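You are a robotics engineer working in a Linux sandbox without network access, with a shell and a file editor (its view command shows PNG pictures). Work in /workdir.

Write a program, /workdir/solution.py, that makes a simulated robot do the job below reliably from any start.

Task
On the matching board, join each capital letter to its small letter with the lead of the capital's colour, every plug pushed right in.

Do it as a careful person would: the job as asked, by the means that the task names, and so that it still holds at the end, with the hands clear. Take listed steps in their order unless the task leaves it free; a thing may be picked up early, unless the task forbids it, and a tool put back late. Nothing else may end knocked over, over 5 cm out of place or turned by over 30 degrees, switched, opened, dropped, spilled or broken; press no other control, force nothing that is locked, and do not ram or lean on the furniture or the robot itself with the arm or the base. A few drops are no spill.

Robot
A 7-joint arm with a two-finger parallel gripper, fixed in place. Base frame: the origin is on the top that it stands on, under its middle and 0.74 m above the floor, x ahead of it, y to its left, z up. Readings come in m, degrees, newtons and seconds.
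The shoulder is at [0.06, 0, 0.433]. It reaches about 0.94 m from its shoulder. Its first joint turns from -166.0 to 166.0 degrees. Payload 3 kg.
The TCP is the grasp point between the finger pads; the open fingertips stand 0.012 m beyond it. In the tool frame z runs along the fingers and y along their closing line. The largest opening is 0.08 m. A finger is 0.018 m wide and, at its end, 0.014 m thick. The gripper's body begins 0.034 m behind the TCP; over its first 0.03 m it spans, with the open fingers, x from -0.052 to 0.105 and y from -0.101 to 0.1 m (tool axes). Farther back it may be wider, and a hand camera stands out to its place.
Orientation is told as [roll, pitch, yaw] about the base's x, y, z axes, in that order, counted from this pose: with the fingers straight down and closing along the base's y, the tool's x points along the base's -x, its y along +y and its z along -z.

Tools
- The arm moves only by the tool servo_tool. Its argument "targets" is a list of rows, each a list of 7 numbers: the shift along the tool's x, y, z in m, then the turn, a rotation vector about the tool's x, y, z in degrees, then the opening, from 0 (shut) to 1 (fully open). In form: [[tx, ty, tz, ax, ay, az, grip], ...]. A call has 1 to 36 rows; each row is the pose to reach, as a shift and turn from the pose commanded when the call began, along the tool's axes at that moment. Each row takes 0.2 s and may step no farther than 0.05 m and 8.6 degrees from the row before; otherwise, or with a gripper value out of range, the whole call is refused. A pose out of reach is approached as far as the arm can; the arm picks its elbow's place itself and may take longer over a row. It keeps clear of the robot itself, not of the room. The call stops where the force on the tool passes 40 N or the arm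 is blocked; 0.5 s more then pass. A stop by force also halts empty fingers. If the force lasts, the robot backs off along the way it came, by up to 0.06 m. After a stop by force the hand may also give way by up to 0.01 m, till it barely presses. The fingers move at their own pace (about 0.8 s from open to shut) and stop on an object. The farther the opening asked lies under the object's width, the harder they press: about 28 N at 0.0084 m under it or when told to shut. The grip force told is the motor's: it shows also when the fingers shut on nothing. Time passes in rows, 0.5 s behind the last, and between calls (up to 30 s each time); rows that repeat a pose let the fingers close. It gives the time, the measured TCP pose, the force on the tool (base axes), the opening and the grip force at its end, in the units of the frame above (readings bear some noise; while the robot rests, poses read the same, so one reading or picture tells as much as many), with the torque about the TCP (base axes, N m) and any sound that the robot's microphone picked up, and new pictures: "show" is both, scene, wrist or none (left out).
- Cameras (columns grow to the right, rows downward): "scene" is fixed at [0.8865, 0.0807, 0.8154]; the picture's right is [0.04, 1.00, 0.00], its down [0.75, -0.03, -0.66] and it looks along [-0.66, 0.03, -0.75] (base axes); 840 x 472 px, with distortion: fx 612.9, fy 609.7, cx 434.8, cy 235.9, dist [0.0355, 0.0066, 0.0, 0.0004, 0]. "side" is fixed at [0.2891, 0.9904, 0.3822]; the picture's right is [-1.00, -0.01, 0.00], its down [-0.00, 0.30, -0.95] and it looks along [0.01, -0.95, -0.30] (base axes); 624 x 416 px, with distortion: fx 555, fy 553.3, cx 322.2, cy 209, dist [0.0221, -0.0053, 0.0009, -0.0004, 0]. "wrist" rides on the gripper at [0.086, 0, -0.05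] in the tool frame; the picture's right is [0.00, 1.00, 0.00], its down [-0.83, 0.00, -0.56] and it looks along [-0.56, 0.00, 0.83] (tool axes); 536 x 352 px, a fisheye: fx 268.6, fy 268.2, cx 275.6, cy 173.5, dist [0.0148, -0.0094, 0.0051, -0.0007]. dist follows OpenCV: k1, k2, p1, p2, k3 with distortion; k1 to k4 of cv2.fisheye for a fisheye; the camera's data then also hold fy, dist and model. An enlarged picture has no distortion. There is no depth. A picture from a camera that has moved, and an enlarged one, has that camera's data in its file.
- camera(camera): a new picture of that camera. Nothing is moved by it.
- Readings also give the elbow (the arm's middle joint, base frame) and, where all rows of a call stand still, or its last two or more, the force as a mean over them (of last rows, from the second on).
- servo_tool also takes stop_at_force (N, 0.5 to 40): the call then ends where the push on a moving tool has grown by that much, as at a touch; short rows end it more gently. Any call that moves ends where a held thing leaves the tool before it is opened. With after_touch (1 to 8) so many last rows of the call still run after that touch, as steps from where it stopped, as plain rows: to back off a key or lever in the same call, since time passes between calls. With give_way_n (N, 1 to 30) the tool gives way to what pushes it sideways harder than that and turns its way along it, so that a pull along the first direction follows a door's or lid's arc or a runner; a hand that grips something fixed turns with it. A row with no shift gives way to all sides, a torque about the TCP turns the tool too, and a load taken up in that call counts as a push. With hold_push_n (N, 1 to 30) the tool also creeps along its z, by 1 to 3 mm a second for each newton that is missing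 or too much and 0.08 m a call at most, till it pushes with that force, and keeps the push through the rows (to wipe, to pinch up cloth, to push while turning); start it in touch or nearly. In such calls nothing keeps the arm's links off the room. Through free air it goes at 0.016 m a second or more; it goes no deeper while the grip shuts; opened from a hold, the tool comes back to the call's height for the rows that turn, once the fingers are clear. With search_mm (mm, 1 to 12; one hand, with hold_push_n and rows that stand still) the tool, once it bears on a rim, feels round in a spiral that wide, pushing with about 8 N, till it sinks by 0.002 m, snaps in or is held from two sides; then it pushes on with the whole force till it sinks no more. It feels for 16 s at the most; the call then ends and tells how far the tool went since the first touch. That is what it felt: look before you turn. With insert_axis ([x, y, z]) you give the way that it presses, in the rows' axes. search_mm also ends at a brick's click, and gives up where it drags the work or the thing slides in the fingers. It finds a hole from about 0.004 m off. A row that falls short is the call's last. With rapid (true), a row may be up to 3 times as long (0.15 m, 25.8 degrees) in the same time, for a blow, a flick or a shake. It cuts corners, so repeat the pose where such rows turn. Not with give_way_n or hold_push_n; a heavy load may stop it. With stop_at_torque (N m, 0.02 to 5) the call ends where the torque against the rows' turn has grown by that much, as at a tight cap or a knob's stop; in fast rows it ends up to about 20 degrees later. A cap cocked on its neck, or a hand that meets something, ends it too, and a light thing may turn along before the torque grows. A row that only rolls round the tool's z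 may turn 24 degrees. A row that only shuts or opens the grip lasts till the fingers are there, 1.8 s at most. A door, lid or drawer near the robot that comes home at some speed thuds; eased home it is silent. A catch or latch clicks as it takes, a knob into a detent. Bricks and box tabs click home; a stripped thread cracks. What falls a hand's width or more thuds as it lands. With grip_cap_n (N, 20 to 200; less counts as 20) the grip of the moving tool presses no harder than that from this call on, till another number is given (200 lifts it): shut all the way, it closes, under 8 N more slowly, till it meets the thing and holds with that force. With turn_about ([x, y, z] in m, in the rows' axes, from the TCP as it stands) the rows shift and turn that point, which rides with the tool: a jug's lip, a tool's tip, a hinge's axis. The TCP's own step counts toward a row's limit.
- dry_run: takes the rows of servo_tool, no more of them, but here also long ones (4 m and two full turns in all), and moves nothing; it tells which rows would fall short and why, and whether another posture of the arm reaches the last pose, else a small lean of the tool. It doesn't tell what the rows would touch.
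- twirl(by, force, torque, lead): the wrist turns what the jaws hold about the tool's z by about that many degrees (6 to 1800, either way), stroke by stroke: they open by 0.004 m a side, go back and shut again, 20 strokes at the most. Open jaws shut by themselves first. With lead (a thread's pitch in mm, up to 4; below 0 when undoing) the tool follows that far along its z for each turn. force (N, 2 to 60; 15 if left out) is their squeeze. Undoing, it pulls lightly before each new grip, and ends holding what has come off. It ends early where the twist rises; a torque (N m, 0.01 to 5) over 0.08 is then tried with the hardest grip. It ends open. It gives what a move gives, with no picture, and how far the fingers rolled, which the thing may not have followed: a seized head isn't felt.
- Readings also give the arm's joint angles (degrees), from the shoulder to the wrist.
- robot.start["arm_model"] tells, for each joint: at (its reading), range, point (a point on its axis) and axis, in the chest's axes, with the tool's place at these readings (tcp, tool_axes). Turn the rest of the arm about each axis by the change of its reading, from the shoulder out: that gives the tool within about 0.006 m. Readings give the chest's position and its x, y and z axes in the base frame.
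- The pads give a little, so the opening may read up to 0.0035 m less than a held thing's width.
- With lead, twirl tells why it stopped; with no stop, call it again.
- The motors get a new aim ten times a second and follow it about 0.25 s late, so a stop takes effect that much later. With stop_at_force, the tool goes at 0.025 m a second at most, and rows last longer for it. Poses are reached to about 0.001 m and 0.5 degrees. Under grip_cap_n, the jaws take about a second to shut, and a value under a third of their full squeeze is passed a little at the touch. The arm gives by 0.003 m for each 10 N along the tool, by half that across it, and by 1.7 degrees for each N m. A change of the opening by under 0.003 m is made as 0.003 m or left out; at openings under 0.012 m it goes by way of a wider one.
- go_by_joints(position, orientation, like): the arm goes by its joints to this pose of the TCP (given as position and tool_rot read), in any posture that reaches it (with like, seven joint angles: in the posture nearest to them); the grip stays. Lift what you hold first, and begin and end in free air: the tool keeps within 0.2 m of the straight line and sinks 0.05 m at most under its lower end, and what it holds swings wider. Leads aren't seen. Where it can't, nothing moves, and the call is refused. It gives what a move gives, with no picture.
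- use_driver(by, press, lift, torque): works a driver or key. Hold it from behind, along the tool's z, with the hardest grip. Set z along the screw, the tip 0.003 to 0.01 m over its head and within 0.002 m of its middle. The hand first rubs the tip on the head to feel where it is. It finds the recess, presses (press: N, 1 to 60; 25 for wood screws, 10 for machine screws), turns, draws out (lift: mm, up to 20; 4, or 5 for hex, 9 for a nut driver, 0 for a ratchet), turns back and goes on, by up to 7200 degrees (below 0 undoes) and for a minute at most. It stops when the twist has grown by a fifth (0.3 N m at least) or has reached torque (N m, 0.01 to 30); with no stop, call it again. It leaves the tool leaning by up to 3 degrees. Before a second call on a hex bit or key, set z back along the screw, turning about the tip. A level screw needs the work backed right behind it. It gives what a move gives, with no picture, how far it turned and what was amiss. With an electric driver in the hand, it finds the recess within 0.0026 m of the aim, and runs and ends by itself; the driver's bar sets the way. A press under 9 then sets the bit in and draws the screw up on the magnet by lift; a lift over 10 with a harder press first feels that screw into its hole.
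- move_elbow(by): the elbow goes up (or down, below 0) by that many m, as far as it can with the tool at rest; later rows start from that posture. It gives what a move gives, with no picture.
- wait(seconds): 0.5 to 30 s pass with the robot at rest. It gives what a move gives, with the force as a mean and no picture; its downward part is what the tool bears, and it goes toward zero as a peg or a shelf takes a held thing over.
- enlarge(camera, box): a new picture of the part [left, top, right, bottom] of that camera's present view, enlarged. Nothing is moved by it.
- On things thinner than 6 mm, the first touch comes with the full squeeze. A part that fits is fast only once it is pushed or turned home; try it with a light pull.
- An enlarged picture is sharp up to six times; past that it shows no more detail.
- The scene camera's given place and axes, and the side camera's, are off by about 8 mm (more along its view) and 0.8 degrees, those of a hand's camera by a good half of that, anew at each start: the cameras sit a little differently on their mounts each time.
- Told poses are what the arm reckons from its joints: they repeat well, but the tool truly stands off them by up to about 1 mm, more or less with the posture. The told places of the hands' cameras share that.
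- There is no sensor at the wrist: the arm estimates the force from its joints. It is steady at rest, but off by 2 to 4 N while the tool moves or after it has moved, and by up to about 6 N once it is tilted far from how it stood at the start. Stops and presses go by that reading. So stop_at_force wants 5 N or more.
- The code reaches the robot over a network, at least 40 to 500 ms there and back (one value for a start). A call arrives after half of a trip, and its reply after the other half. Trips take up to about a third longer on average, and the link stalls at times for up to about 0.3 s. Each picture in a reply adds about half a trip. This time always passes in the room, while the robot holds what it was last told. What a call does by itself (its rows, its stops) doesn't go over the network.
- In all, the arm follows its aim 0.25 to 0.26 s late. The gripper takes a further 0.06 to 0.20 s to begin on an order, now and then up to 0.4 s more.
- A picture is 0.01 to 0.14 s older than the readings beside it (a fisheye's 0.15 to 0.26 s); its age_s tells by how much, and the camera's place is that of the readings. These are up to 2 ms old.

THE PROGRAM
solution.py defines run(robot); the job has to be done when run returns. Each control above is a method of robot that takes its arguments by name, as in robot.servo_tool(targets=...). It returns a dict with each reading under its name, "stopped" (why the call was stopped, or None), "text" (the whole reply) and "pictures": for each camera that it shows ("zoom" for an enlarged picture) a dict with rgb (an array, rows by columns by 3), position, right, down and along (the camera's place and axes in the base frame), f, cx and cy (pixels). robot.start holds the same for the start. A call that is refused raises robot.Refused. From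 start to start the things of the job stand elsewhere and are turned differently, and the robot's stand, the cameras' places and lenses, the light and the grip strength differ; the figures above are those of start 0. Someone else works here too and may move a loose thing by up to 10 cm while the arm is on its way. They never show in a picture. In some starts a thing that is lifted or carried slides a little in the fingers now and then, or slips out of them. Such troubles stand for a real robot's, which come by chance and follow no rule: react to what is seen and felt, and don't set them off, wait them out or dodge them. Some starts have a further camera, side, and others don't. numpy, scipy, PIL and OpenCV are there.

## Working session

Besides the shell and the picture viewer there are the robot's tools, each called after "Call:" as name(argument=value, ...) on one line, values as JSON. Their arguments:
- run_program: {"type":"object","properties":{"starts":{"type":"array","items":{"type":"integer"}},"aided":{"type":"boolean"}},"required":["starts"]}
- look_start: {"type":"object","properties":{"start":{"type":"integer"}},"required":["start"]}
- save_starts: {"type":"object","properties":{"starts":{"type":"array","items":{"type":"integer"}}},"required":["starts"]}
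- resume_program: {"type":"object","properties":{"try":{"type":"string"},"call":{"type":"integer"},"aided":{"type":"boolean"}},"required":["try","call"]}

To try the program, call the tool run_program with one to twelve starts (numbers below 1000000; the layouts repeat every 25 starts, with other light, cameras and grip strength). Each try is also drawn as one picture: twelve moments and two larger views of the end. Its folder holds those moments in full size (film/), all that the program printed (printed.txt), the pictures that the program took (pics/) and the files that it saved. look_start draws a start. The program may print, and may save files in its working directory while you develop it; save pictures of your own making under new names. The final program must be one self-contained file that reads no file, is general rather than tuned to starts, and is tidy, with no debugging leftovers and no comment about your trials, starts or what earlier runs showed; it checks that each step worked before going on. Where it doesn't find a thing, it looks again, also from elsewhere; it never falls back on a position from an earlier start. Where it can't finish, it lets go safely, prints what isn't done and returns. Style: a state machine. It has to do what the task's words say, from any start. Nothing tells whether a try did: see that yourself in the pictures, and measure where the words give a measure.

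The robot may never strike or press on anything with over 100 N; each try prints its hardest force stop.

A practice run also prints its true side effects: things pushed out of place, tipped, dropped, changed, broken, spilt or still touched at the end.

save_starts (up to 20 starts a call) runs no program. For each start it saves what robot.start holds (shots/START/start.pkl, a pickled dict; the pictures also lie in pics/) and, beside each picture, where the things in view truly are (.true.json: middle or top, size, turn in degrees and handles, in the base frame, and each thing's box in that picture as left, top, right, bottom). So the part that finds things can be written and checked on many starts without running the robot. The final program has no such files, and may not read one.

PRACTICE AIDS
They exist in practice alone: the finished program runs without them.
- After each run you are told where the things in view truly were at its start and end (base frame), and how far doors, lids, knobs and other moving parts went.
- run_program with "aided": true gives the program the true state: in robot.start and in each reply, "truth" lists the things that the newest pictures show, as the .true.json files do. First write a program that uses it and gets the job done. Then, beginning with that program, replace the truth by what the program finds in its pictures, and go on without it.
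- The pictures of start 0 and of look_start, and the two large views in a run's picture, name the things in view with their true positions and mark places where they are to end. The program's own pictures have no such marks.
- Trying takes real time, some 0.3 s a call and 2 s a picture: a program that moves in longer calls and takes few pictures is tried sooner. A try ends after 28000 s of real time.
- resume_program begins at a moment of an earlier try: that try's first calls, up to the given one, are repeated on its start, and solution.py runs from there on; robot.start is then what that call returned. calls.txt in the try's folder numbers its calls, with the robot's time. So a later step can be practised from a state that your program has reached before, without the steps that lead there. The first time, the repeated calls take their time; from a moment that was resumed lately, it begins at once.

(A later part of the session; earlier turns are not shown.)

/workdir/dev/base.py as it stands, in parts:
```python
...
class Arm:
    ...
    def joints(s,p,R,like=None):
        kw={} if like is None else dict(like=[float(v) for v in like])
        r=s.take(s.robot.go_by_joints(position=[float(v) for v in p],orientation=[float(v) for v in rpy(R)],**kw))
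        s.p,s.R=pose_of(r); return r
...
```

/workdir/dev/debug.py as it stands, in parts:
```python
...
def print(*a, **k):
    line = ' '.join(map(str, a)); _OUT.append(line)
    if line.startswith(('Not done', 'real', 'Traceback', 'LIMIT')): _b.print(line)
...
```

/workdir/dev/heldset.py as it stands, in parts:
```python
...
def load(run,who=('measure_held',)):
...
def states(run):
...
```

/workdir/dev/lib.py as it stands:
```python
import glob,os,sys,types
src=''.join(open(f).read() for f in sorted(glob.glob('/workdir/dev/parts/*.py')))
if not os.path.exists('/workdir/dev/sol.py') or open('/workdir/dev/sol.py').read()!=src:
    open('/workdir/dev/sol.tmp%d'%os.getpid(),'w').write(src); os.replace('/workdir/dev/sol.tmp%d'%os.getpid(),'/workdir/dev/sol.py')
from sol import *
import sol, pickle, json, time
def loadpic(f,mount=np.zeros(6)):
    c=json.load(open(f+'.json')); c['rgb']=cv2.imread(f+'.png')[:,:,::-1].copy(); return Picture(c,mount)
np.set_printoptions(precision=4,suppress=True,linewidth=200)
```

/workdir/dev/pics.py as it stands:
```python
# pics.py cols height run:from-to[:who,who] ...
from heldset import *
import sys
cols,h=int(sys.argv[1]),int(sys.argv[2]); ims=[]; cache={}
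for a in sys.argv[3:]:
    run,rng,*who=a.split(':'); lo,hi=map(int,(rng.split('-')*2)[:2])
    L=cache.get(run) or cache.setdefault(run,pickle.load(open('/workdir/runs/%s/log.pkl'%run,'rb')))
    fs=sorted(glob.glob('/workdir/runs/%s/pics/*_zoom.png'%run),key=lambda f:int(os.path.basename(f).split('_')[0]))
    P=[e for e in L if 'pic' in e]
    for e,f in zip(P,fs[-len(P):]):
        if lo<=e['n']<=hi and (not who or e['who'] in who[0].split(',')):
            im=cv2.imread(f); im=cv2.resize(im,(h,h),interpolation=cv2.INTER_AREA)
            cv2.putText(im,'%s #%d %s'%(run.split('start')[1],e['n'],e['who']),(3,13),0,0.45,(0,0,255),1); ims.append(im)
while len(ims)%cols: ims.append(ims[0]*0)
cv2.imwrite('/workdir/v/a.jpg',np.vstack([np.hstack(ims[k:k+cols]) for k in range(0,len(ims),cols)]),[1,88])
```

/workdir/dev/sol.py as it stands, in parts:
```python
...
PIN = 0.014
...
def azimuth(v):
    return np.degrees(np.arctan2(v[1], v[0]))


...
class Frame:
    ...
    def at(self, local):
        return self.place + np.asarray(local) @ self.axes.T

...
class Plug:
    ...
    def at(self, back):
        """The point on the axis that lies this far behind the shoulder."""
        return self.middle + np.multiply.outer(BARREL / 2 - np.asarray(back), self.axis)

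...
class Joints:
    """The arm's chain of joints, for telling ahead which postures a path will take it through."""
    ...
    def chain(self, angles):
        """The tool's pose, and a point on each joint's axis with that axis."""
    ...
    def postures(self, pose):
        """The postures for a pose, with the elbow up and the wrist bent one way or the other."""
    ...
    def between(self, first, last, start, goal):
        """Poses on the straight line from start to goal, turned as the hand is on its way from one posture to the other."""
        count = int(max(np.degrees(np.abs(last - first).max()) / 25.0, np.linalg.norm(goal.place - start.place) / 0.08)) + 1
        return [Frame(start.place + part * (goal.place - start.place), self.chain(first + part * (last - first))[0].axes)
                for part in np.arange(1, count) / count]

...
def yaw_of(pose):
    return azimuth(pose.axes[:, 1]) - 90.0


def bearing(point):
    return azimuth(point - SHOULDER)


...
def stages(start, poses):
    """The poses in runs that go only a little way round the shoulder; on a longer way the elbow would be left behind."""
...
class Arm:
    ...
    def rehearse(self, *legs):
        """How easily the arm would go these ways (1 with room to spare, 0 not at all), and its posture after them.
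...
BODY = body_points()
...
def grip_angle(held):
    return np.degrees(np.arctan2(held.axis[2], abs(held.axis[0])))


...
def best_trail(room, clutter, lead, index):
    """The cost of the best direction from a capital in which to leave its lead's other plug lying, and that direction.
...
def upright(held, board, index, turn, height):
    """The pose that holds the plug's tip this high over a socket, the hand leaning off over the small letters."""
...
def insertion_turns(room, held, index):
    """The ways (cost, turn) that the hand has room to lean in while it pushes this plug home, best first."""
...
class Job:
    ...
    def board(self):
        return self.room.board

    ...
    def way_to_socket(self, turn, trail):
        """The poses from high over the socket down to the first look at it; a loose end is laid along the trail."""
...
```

```bash
cd /workdir/dev; cat > t51.py <<'EOF'
from heldset import *
import sys
for arg in sys.argv[1:]:
    run,n=arg.split(':')
    for e,j,rest in states(run):
        if e['state']=='carry' and e['n']==int(n):
            arm=j.arm; trail=best_trail(j.room,j.clutter,j.lead,j.socket)[1]
            T=insertion_turns(j.room,j.held,j.socket)
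            print(run,n,'angle %.1f'%grip_angle(j.held),'turns',[(round(c,2),t) for c,t in T],np.degrees(arm.angles).round(),arm.pose.place, 'board',j.board.place,azimuth(j.board.axes[:,0]))
            for c,t in T[:4]:
                down=j.way_to_socket(t,trail); goal=[*down,upright(j.held,j.board,j.socket,t,-PIN)]
                for last in arm.joints.postures(down[0]):
                    path=[*map(j.aloft,arm.joints.between(arm.angles,last,arm.pose,down[0])),down[0]]
                    e1,a1=arm.rehearse(*stages(arm.pose,path)); e2,a2=arm.rehearse(*stages(arm.pose,path),goal[1:])
                    print('  turn',t,np.degrees(last).round(),'%.2f'%e1,a1 is not None and np.degrees(a1).round(),'%.2f'%e2,a2 is not None and np.degrees(a2).round())
EOF
python3 t51.py 033_start59:231 033_start59:343 033_start70:506 033_start70:611
```

```text
033_start59 231 angle 49.5 turns [(0.0, 0), (0.1, -5), (0.1, 5), (0.2, -10), (np.float64(0.34), 10), (np.float64(1.02), 20), (np.float64(1.11), -20), (np.float64(1.31), -30), (np.float64(1.31), 30)] [ -61.   -5.   -3.  124.  -60.   31. -101.] [ 0.3076 -0.5698  0.5203] board [ 0.2839 -0.251   0.0403] 79.82997086709783
033_start59 343 angle 52.2 turns [(0.0, 0), (0.1, -5), (0.1, 5), (0.2, -10), (0.2, 10), (0.4, -20), (0.4, 20), (0.6, -30), (0.6, 30), (np.float64(1.27), -45), (np.float64(1.61), 45)] [-62.   2.  -7. 110. -49.  84. -66.] [ 0.1092 -0.5523  0.5198] board [ 0.2842 -0.2513  0.0402] 79.81403342361264
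033_start70 506 angle 46.0 turns [(0.0, 0), (np.float64(0.24), 5), (np.float64(0.25), -5), (np.float64(0.72), -10), (np.float64(0.73), 10)] [-68. -41. -18. 149.  37.  84.  71.] [ 0.2089 -0.2851  0.5206] board [0.2591 0.2655 0.0393] 104.19701679727136
  turn 0 [  72.  -13.   -1.  123.   35.   97. -127.] 0.00 [  76.  -14.   -5.  124.   35.   96. -126.] 0.00 [  54.   35.  -10.  139.   33.   52. -181.]
  turn 5 [  73.  -11.   -1.  120.   34.   99. -130.] 0.00 [  77.  -11.   -5.  120.   33.   99. -129.] 0.00 [  55.   35.  -10.  138.   29.   52. -181.]
  turn -5 [  71.  -17.   -1.  127.   37.   94. -124.] 0.00 [  75.  -17.   -5.  127.   36.   93. -123.] 0.00 [  53.   35.  -10.  140.   36.   52. -181.]
  turn -10 [  70.  -20.   -1.  130.   38.   92. -121.] 0.00 [  78.  -20.   -8.  130.   37.   90. -119.] 0.00 [  49.   35.   -8.  141.   39.   50. -179.]
033_start70 611 angle 48.0 turns [(0.0, 0), (0.1, -5), (0.1, 5), (np.float64(0.4), -10), (np.float64(0.48), 10)] [-44. -38. -18. 137.  -6. 104.  86.] [ 0.1645 -0.2462  0.5195] board [0.2588 0.2654 0.0393] 104.18998445899814
  turn 0 [  72.  -14.   -1.  124.   34.   95. -127.] 0.00 [  89.  -15.  -16.  124.   31.   93. -124.] 0.00 [  54.   34.  -10.  141.   34.   49. -182.]
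  turn -5 [  71.  -17.   -1.  127.   36.   93. -124.] 0.00 [  89.  -18.  -16.  127.   32.   90. -121.] 0.00 [  52.   34.   -8.  141.   36.   49. -181.]
  turn 5 [  74.  -11.   -1.  120.   32.   98. -130.] 0.00 [  79.  -11.   -6.  120.   32.   97. -129.] 0.00 [  54.   34.   -8.  140.   29.   49. -182.]
  turn -10 [  70.  -20.   -1.  130.   37.   90. -121.] 0.00 [  88.  -21.  -16.  131.   33.   87. -117.] 0.00 [  51.   34.   -9.  142.   40.   48. -181.]
```

```bash
cd /workdir/dev; python3 pics.py 4 400 033_start61:780-787:overlook,\<listcomp\> 033_start61:820-826:overlook,\<listcomp\>; ls ../runs/033_start61/film | tail -4; python3 - <<'EOF'
import cv2,glob,numpy as np
a=cv2.imread('/workdir/v/a.jpg'); f=cv2.imread('/workdir/runs/033_start61/film.png')
b=f[600:1000,:]; b=cv2.resize(b,(a.shape[1],int(b.shape[0]*a.shape[1]/b.shape[1])))
cv2.imwrite('/workdir/v/a.jpg',np.vstack([a,b]),[1,88])
EOF
```

```text
08_894s.png
09_1106s.png
10_1298s.png
11_1547s.png
```

View /workdir/v/a.jpg

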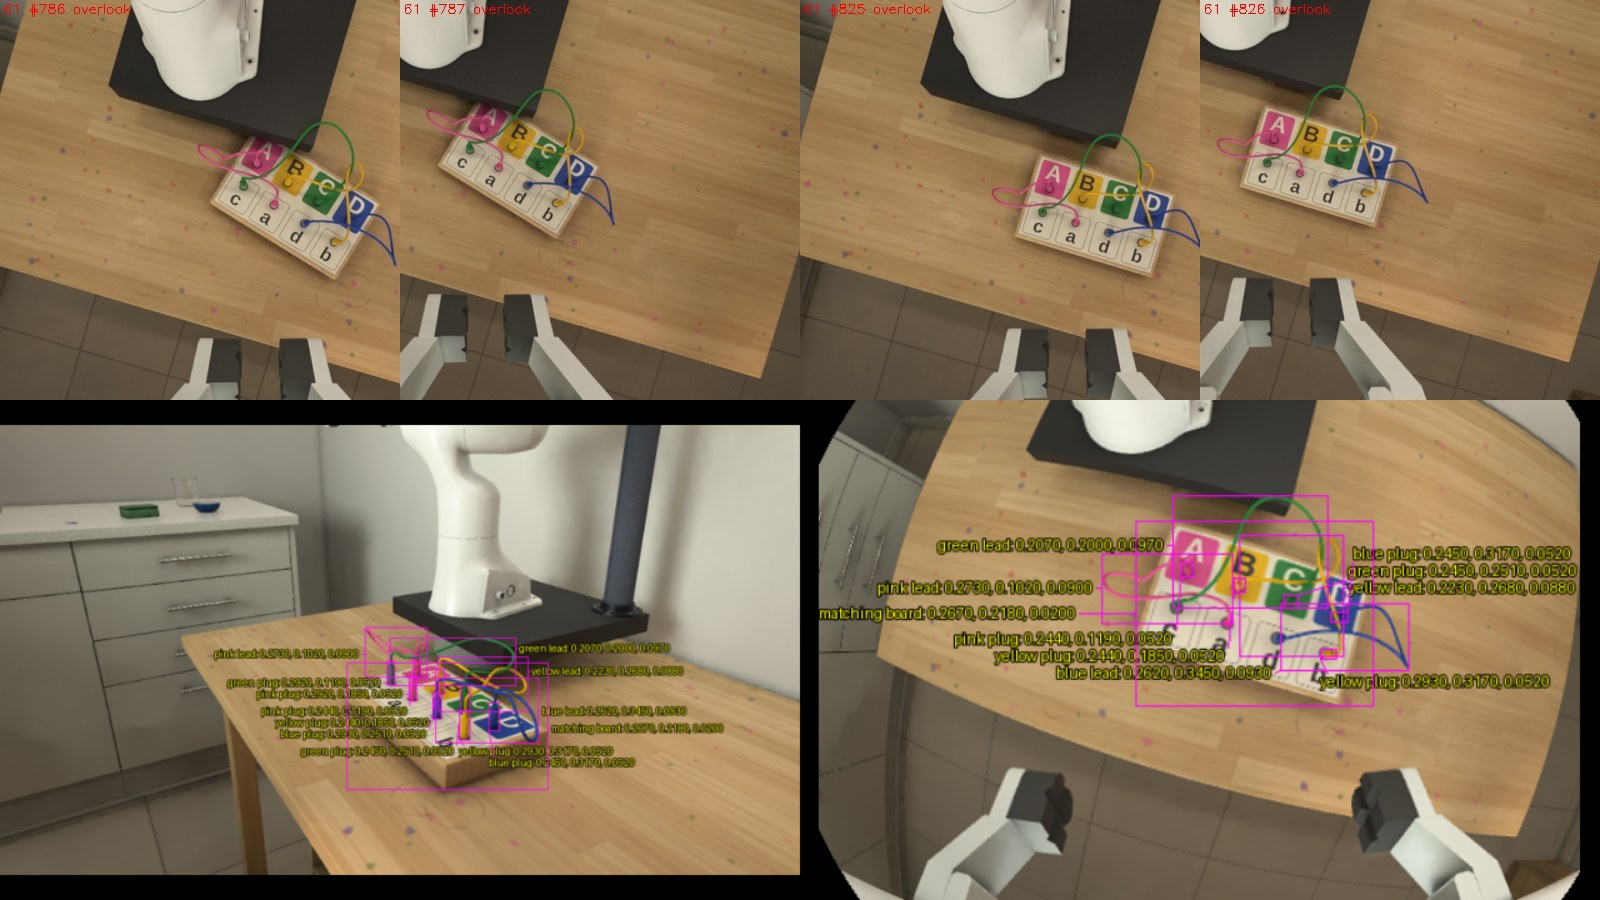

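```bash
cd /workdir/dev; awk '/^#/{n=substr($1,2)+0} n>=228 && n<=267' ../runs/033_start64/trace.txt | cut -c1-130; awk '/^#/{n=substr($1,2)+0} n>=490 && n<=516' ../runs/033_start64/trace.txt | cut -c1-130; python3 pics.py 6 260 033_start64:228-243 033_start64:488-503
```

```text
#231 t437 align 
     held True a45.4 grip[-6.8  0.5  6.2] tilt 1.6 true 1 gap 0.0104
#236 t444 enter 
     held True a45.4 grip[-6.7  0.5  6.2] tilt 0.4 true 2 gap 0.0104
     #241 STOP 8: dF as much as was aske [0.2948, 0.1134, 0.0762] F [-0.2, -0.6, -0.3]
     tip [-0.3 -0.  -0.8]
#241 t450 withdraw 
#242 t452 enter 
     held True a44.8 grip[-7.2  0.   6.6] tilt 0.3 true 3 gap 0.0104
     #247 STOP 8: dF as much as was aske [0.2932, 0.112, 0.0764] F [-0.7, 0.0, 0.3]
     tip [-0.4  2.1 -0.4]
#247 t458 withdraw 
#248 t460 enter 
     held True a44.8 grip[-7.1  0.2  6.5] tilt 0.5 true 3 gap 0.0104
     #253 STOP 9: dF as much as was aske [0.2971, 0.1142, 0.0764] F [0.0, -1.0, 0.0]
     tip [-0.4 -2.2 -0.4]
#253 t466 withdraw 
#254 t468 enter 
     held True a44.8 grip[-7.1  0.2  6.5] tilt 0.6 true 4 gap 0.0104
     #259 STOP 7: dF as much as was aske [0.2917, 0.1119, 0.0765] F [0.3, 0.2, 0.4]
     tip [ 0.1  3.1 -0.4]
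#259 t474 withdraw 
#260 t476 enter 
     held True a44.2 grip[-7.2  0.2  6.5] tilt 1.0 true 3 gap 0.0104
     #265 STOP 9: dF as much as was aske [0.2954, 0.1142, 0.076] F [0.3, 1.7, -0.3]
     tip [ 0.4 -0.9 -0.7]
#265 t482 withdraw 
#266 t484 enter 
     held True a44.8 grip[-7.2  0.3  6.5] tilt 1.0 true 4 gap 0.0104
     tip [-0.5 -0.3 12.4]
#267 t484 relay 
     #280 STOP 10: dF as much as was ask [0.2745, -0.3208, 0.0157] F [-0.5, -3.3, 2.5]
     laid [ 0.275 -0.32   0.016] yaw -180
#492 t949 align 
     held True a48.0 grip[-6.   0.5  8.9] tilt 2.1 true 2 gap 0.0108
#497 t956 enter 
     held True a46.3 grip[-6.   0.6  9. ] tilt 1.7 true 0 gap 0.0108
     #502 STOP 9: dF as much as was aske [0.3115, 0.1937, 0.0791] F [-1.0, 0.4, -1.9]
     tip [-0.3  0.4 -0.5]
#502 t962 withdraw 
#503 t964 enter 
     held True a46.9 grip[-6.   0.5  9. ] tilt 1.1 true 2 gap 0.0108
     #508 STOP 8: dF as much as was aske [0.3101, 0.1938, 0.0794] F [-0.7, 0.6, 1.0]
     tip [ 0.2  1.8 -0. ]
#508 t970 withdraw 
#509 t972 enter 
     held True a46.9 grip[-6.   0.5  9. ] tilt 0.3 true 1 gap 0.0108
     tip [ 0.4 -1.7 -3.4]
#514 t979 push 
     #515 STOP 10: dF as much as was ask heard snap [0.3131, 0.1951, 0.0655] F [-0.2, -0.6, 1.4]
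     tip [  0.6  -1.8 -13.8]
#515 t982 release 
     stands 0.25 a [0.303, 0.191, 0.052]
```

View /workdir/v/a.jpg

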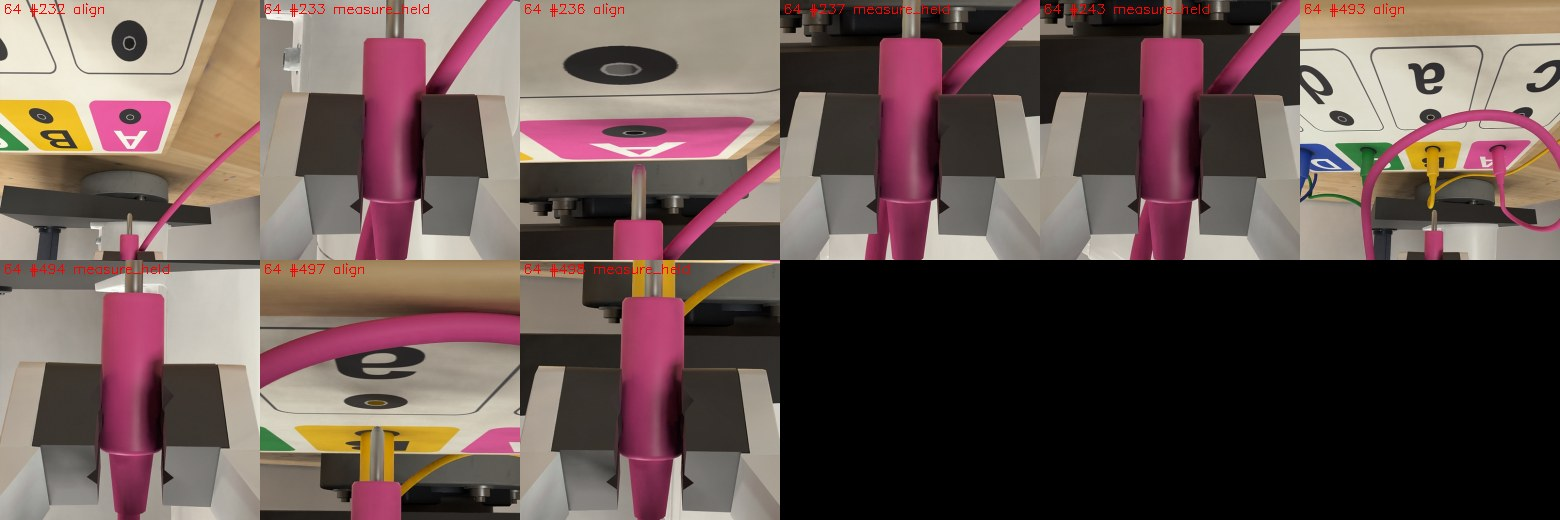

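```bash
cd /workdir/dev; cat > t52.py <<'EOF'
from heldset import *
for e,j,rest in states('033_start59'):
    if e['state']=='carry' and e['n']==231:
        arm=j.arm; trail=best_trail(j.room,j.clutter,j.lead,j.socket)[1]
        for p in j.way_to_socket(0,trail):
            print(p.place,'yaw %.0f'%yaw_of(p),'bearing %.0f'%bearing(p.place),p.axes[:,2].round(2),[np.degrees(a).round() for a in arm.joints.postures(p)])
EOF
python3 t52.py; cat > t53.py <<'EOF'
# nearest approach of hand and wrist to the wall in earlier runs
from heldset import *
import glob
res=[]
for f in sorted(glob.glob('/workdir/runs/0[23][039]_start*/log.pkl')):
    L=pickle.load(open(f,'rb')); st=next((e['start'] for e in L if e['who']=='start'),None)
    if st is None: continue
    Jn=Joints(st); m=(9,)
    for e in L:
        if 'angles' in e:
            t,p,a=Jn.chain(e['angles']); m=min(m,(round(t.at(BODY)[:,0].min(),3),round(p[5,0],3),round(p[3,0],3),e['n']))
    res.append((m,f.split('/')[3]))
for r in sorted(res)[:8]: print(r)
EOF
python3 t53.py
```

```text
[ 0.1901 -0.6287  0.52  ] yaw -249 bearing -78 [-0.22  0.61 -0.76] []
[ 0.194 -0.619  0.3  ] yaw -249 bearing -78 [-0.22  0.61 -0.76] []
[ 0.2248 -0.4883  0.245 ] yaw -242 bearing -71 [-0.29  0.58 -0.76] [array([ -70.,   33.,    0.,   99.,   -4.,   88., -186.])]
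[ 0.2486 -0.371   0.19  ] yaw -234 bearing -63 [-0.37  0.53 -0.76] [array([ -61.,   25.,    0.,  123.,   -5.,   72., -185.])]
[ 0.2632 -0.2801  0.1491] yaw -189 bearing -54 [-0.64  0.11 -0.76] [array([ -46.,   20.,    1.,  141.,  -27.,   56., -194.])]
((np.float64(-0.28), np.float64(-0.154), np.float64(-0.005), 150), '033_start60')
((np.float64(-0.237), np.float64(-0.103), np.float64(0.026), 423), '033_start59')
((np.float64(-0.194), np.float64(-0.059), np.float64(0.079), 694), '029_start55')
((np.float64(-0.186), np.float64(-0.057), np.float64(0.025), 695), '029_start63')
((np.float64(-0.183), np.float64(-0.064), np.float64(0.058), 304), '029_start69')
((np.float64(-0.168), np.float64(-0.048), np.float64(0.04), 716), '029_start70')
((np.float64(-0.124), np.float64(-0.006), np.float64(0.073), 384), '033_start71')
((np.float64(-0.121), np.float64(0.001), np.float64(0.089), 683), '033_start64')
```

```bash
cd /workdir; python3 - <<'EOF'
import cv2,glob,numpy as np
ims=[]
for k in range(25):
    f=sorted(glob.glob('shots/%d/pics/*wrist.png'%k))[0]
    g=sorted(glob.glob('shots/%d/pics/*side.png'%k)) or sorted(glob.glob('shots/%d/pics/*scene.png'%k))
    im=cv2.resize(cv2.imread(g[0]),(320,200),interpolation=cv2.INTER_AREA); cv2.putText(im,str(k),(3,15),0,0.6,(0,0,255),2); ims.append(im)
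cv2.imwrite('v/a.jpg',np.vstack([np.hstack(ims[k:k+5]) for k in range(0,25,5)]),[1,85])
EOF
```

```text
(no output)
```

View /workdir/v/a.jpg

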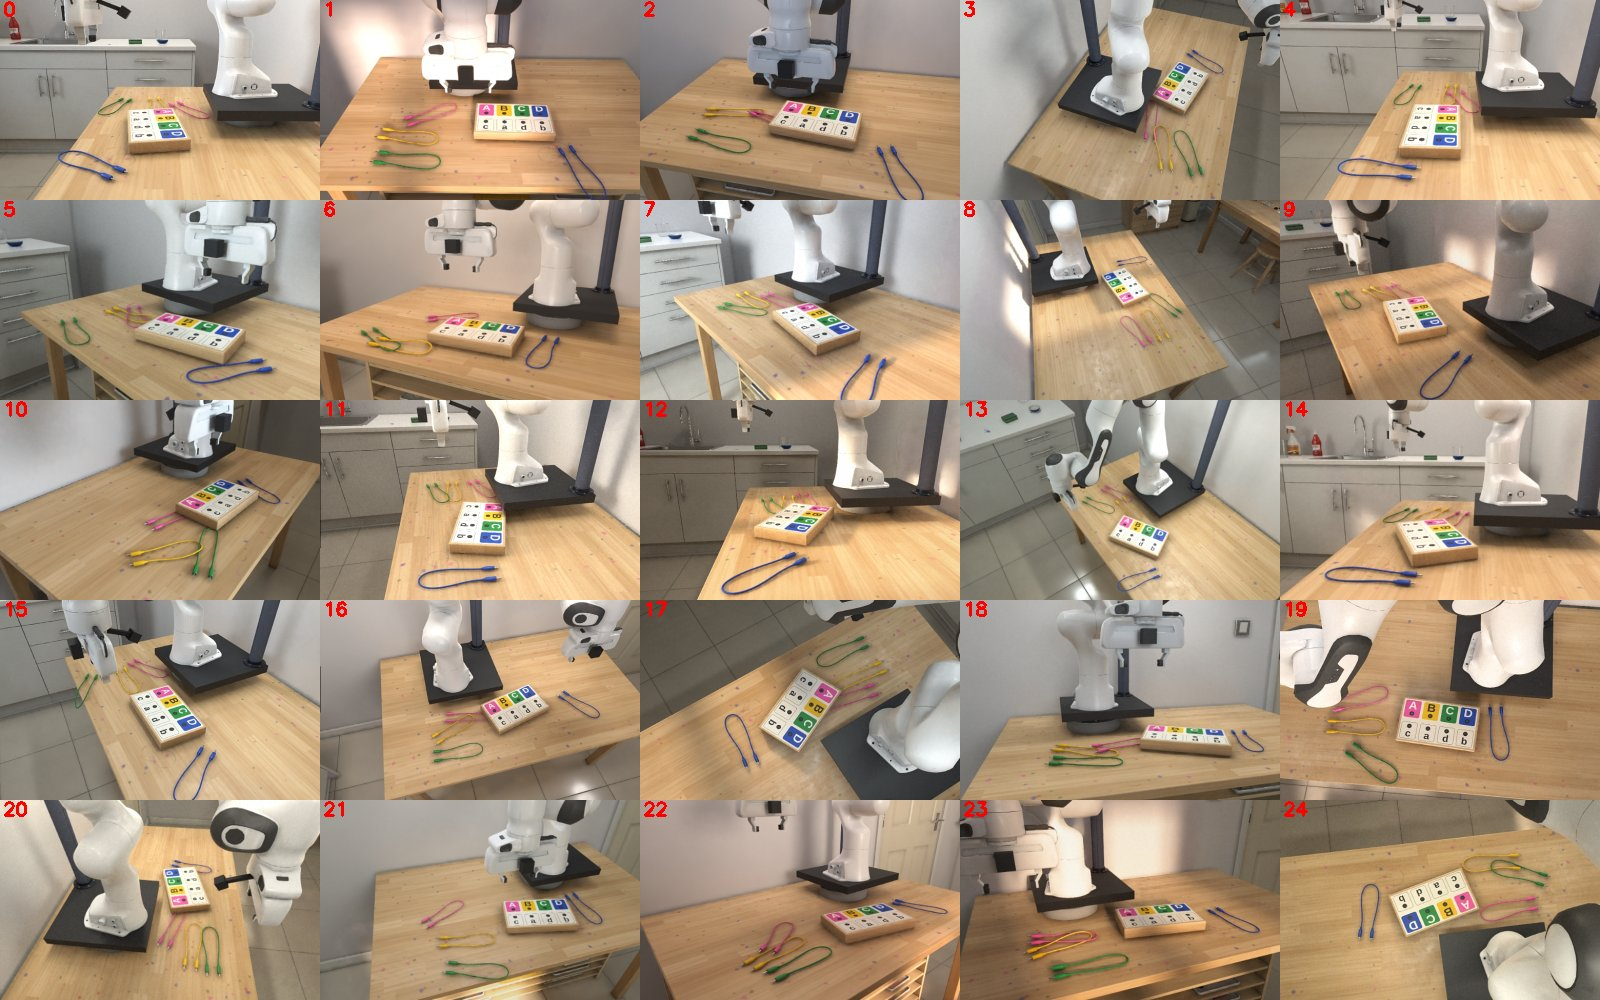

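```bash
cd /workdir; python3 - <<'EOF'
import cv2,glob,numpy as np,json,pickle
ims=[]
for k in (0,3,20,16,22,13):
    s=pickle.load(open('shots/%d/start.pkl'%k,'rb'))
    p=s['pictures'].get('side') or s['pictures']['scene']
    im=np.ascontiguousarray(np.array(p['rgb'])[:,:,::-1]).astype(np.uint8)
    A=np.column_stack([p['right'],p['down'],p['along']])
    def pr(x):
        l=(np.array(x)-p['position'])@A; return tuple(int(v) for v in (np.array([p['cx'],p['cy']])+p['f']*l[:2]/l[2]))
    for x,y,c in ((-0.15,0.15,(0,0,255)),(-0.15,0.05,(0,255,0))):
        cv2.line(im,pr([x,y,0.1]),pr([x,y,0.4]),c,1)
    C=[[-0.2,-0.13,0.1],[0.15,-0.13,0.1],[0.15,0.218,0.1],[-0.2,0.218,0.1]]
    for a,b in zip(C,C[1:]+C[:1]): cv2.line(im,pr(a),pr(b),(0,255,255),1)
    ims.append(cv2.resize(im,(520,330),interpolation=cv2.INTER_AREA))
cv2.imwrite('v/a.jpg',np.vstack([np.hstack(ims[k:k+3]) for k in (0,3)]),[1,85])
EOF
```

```text
(no output)
```

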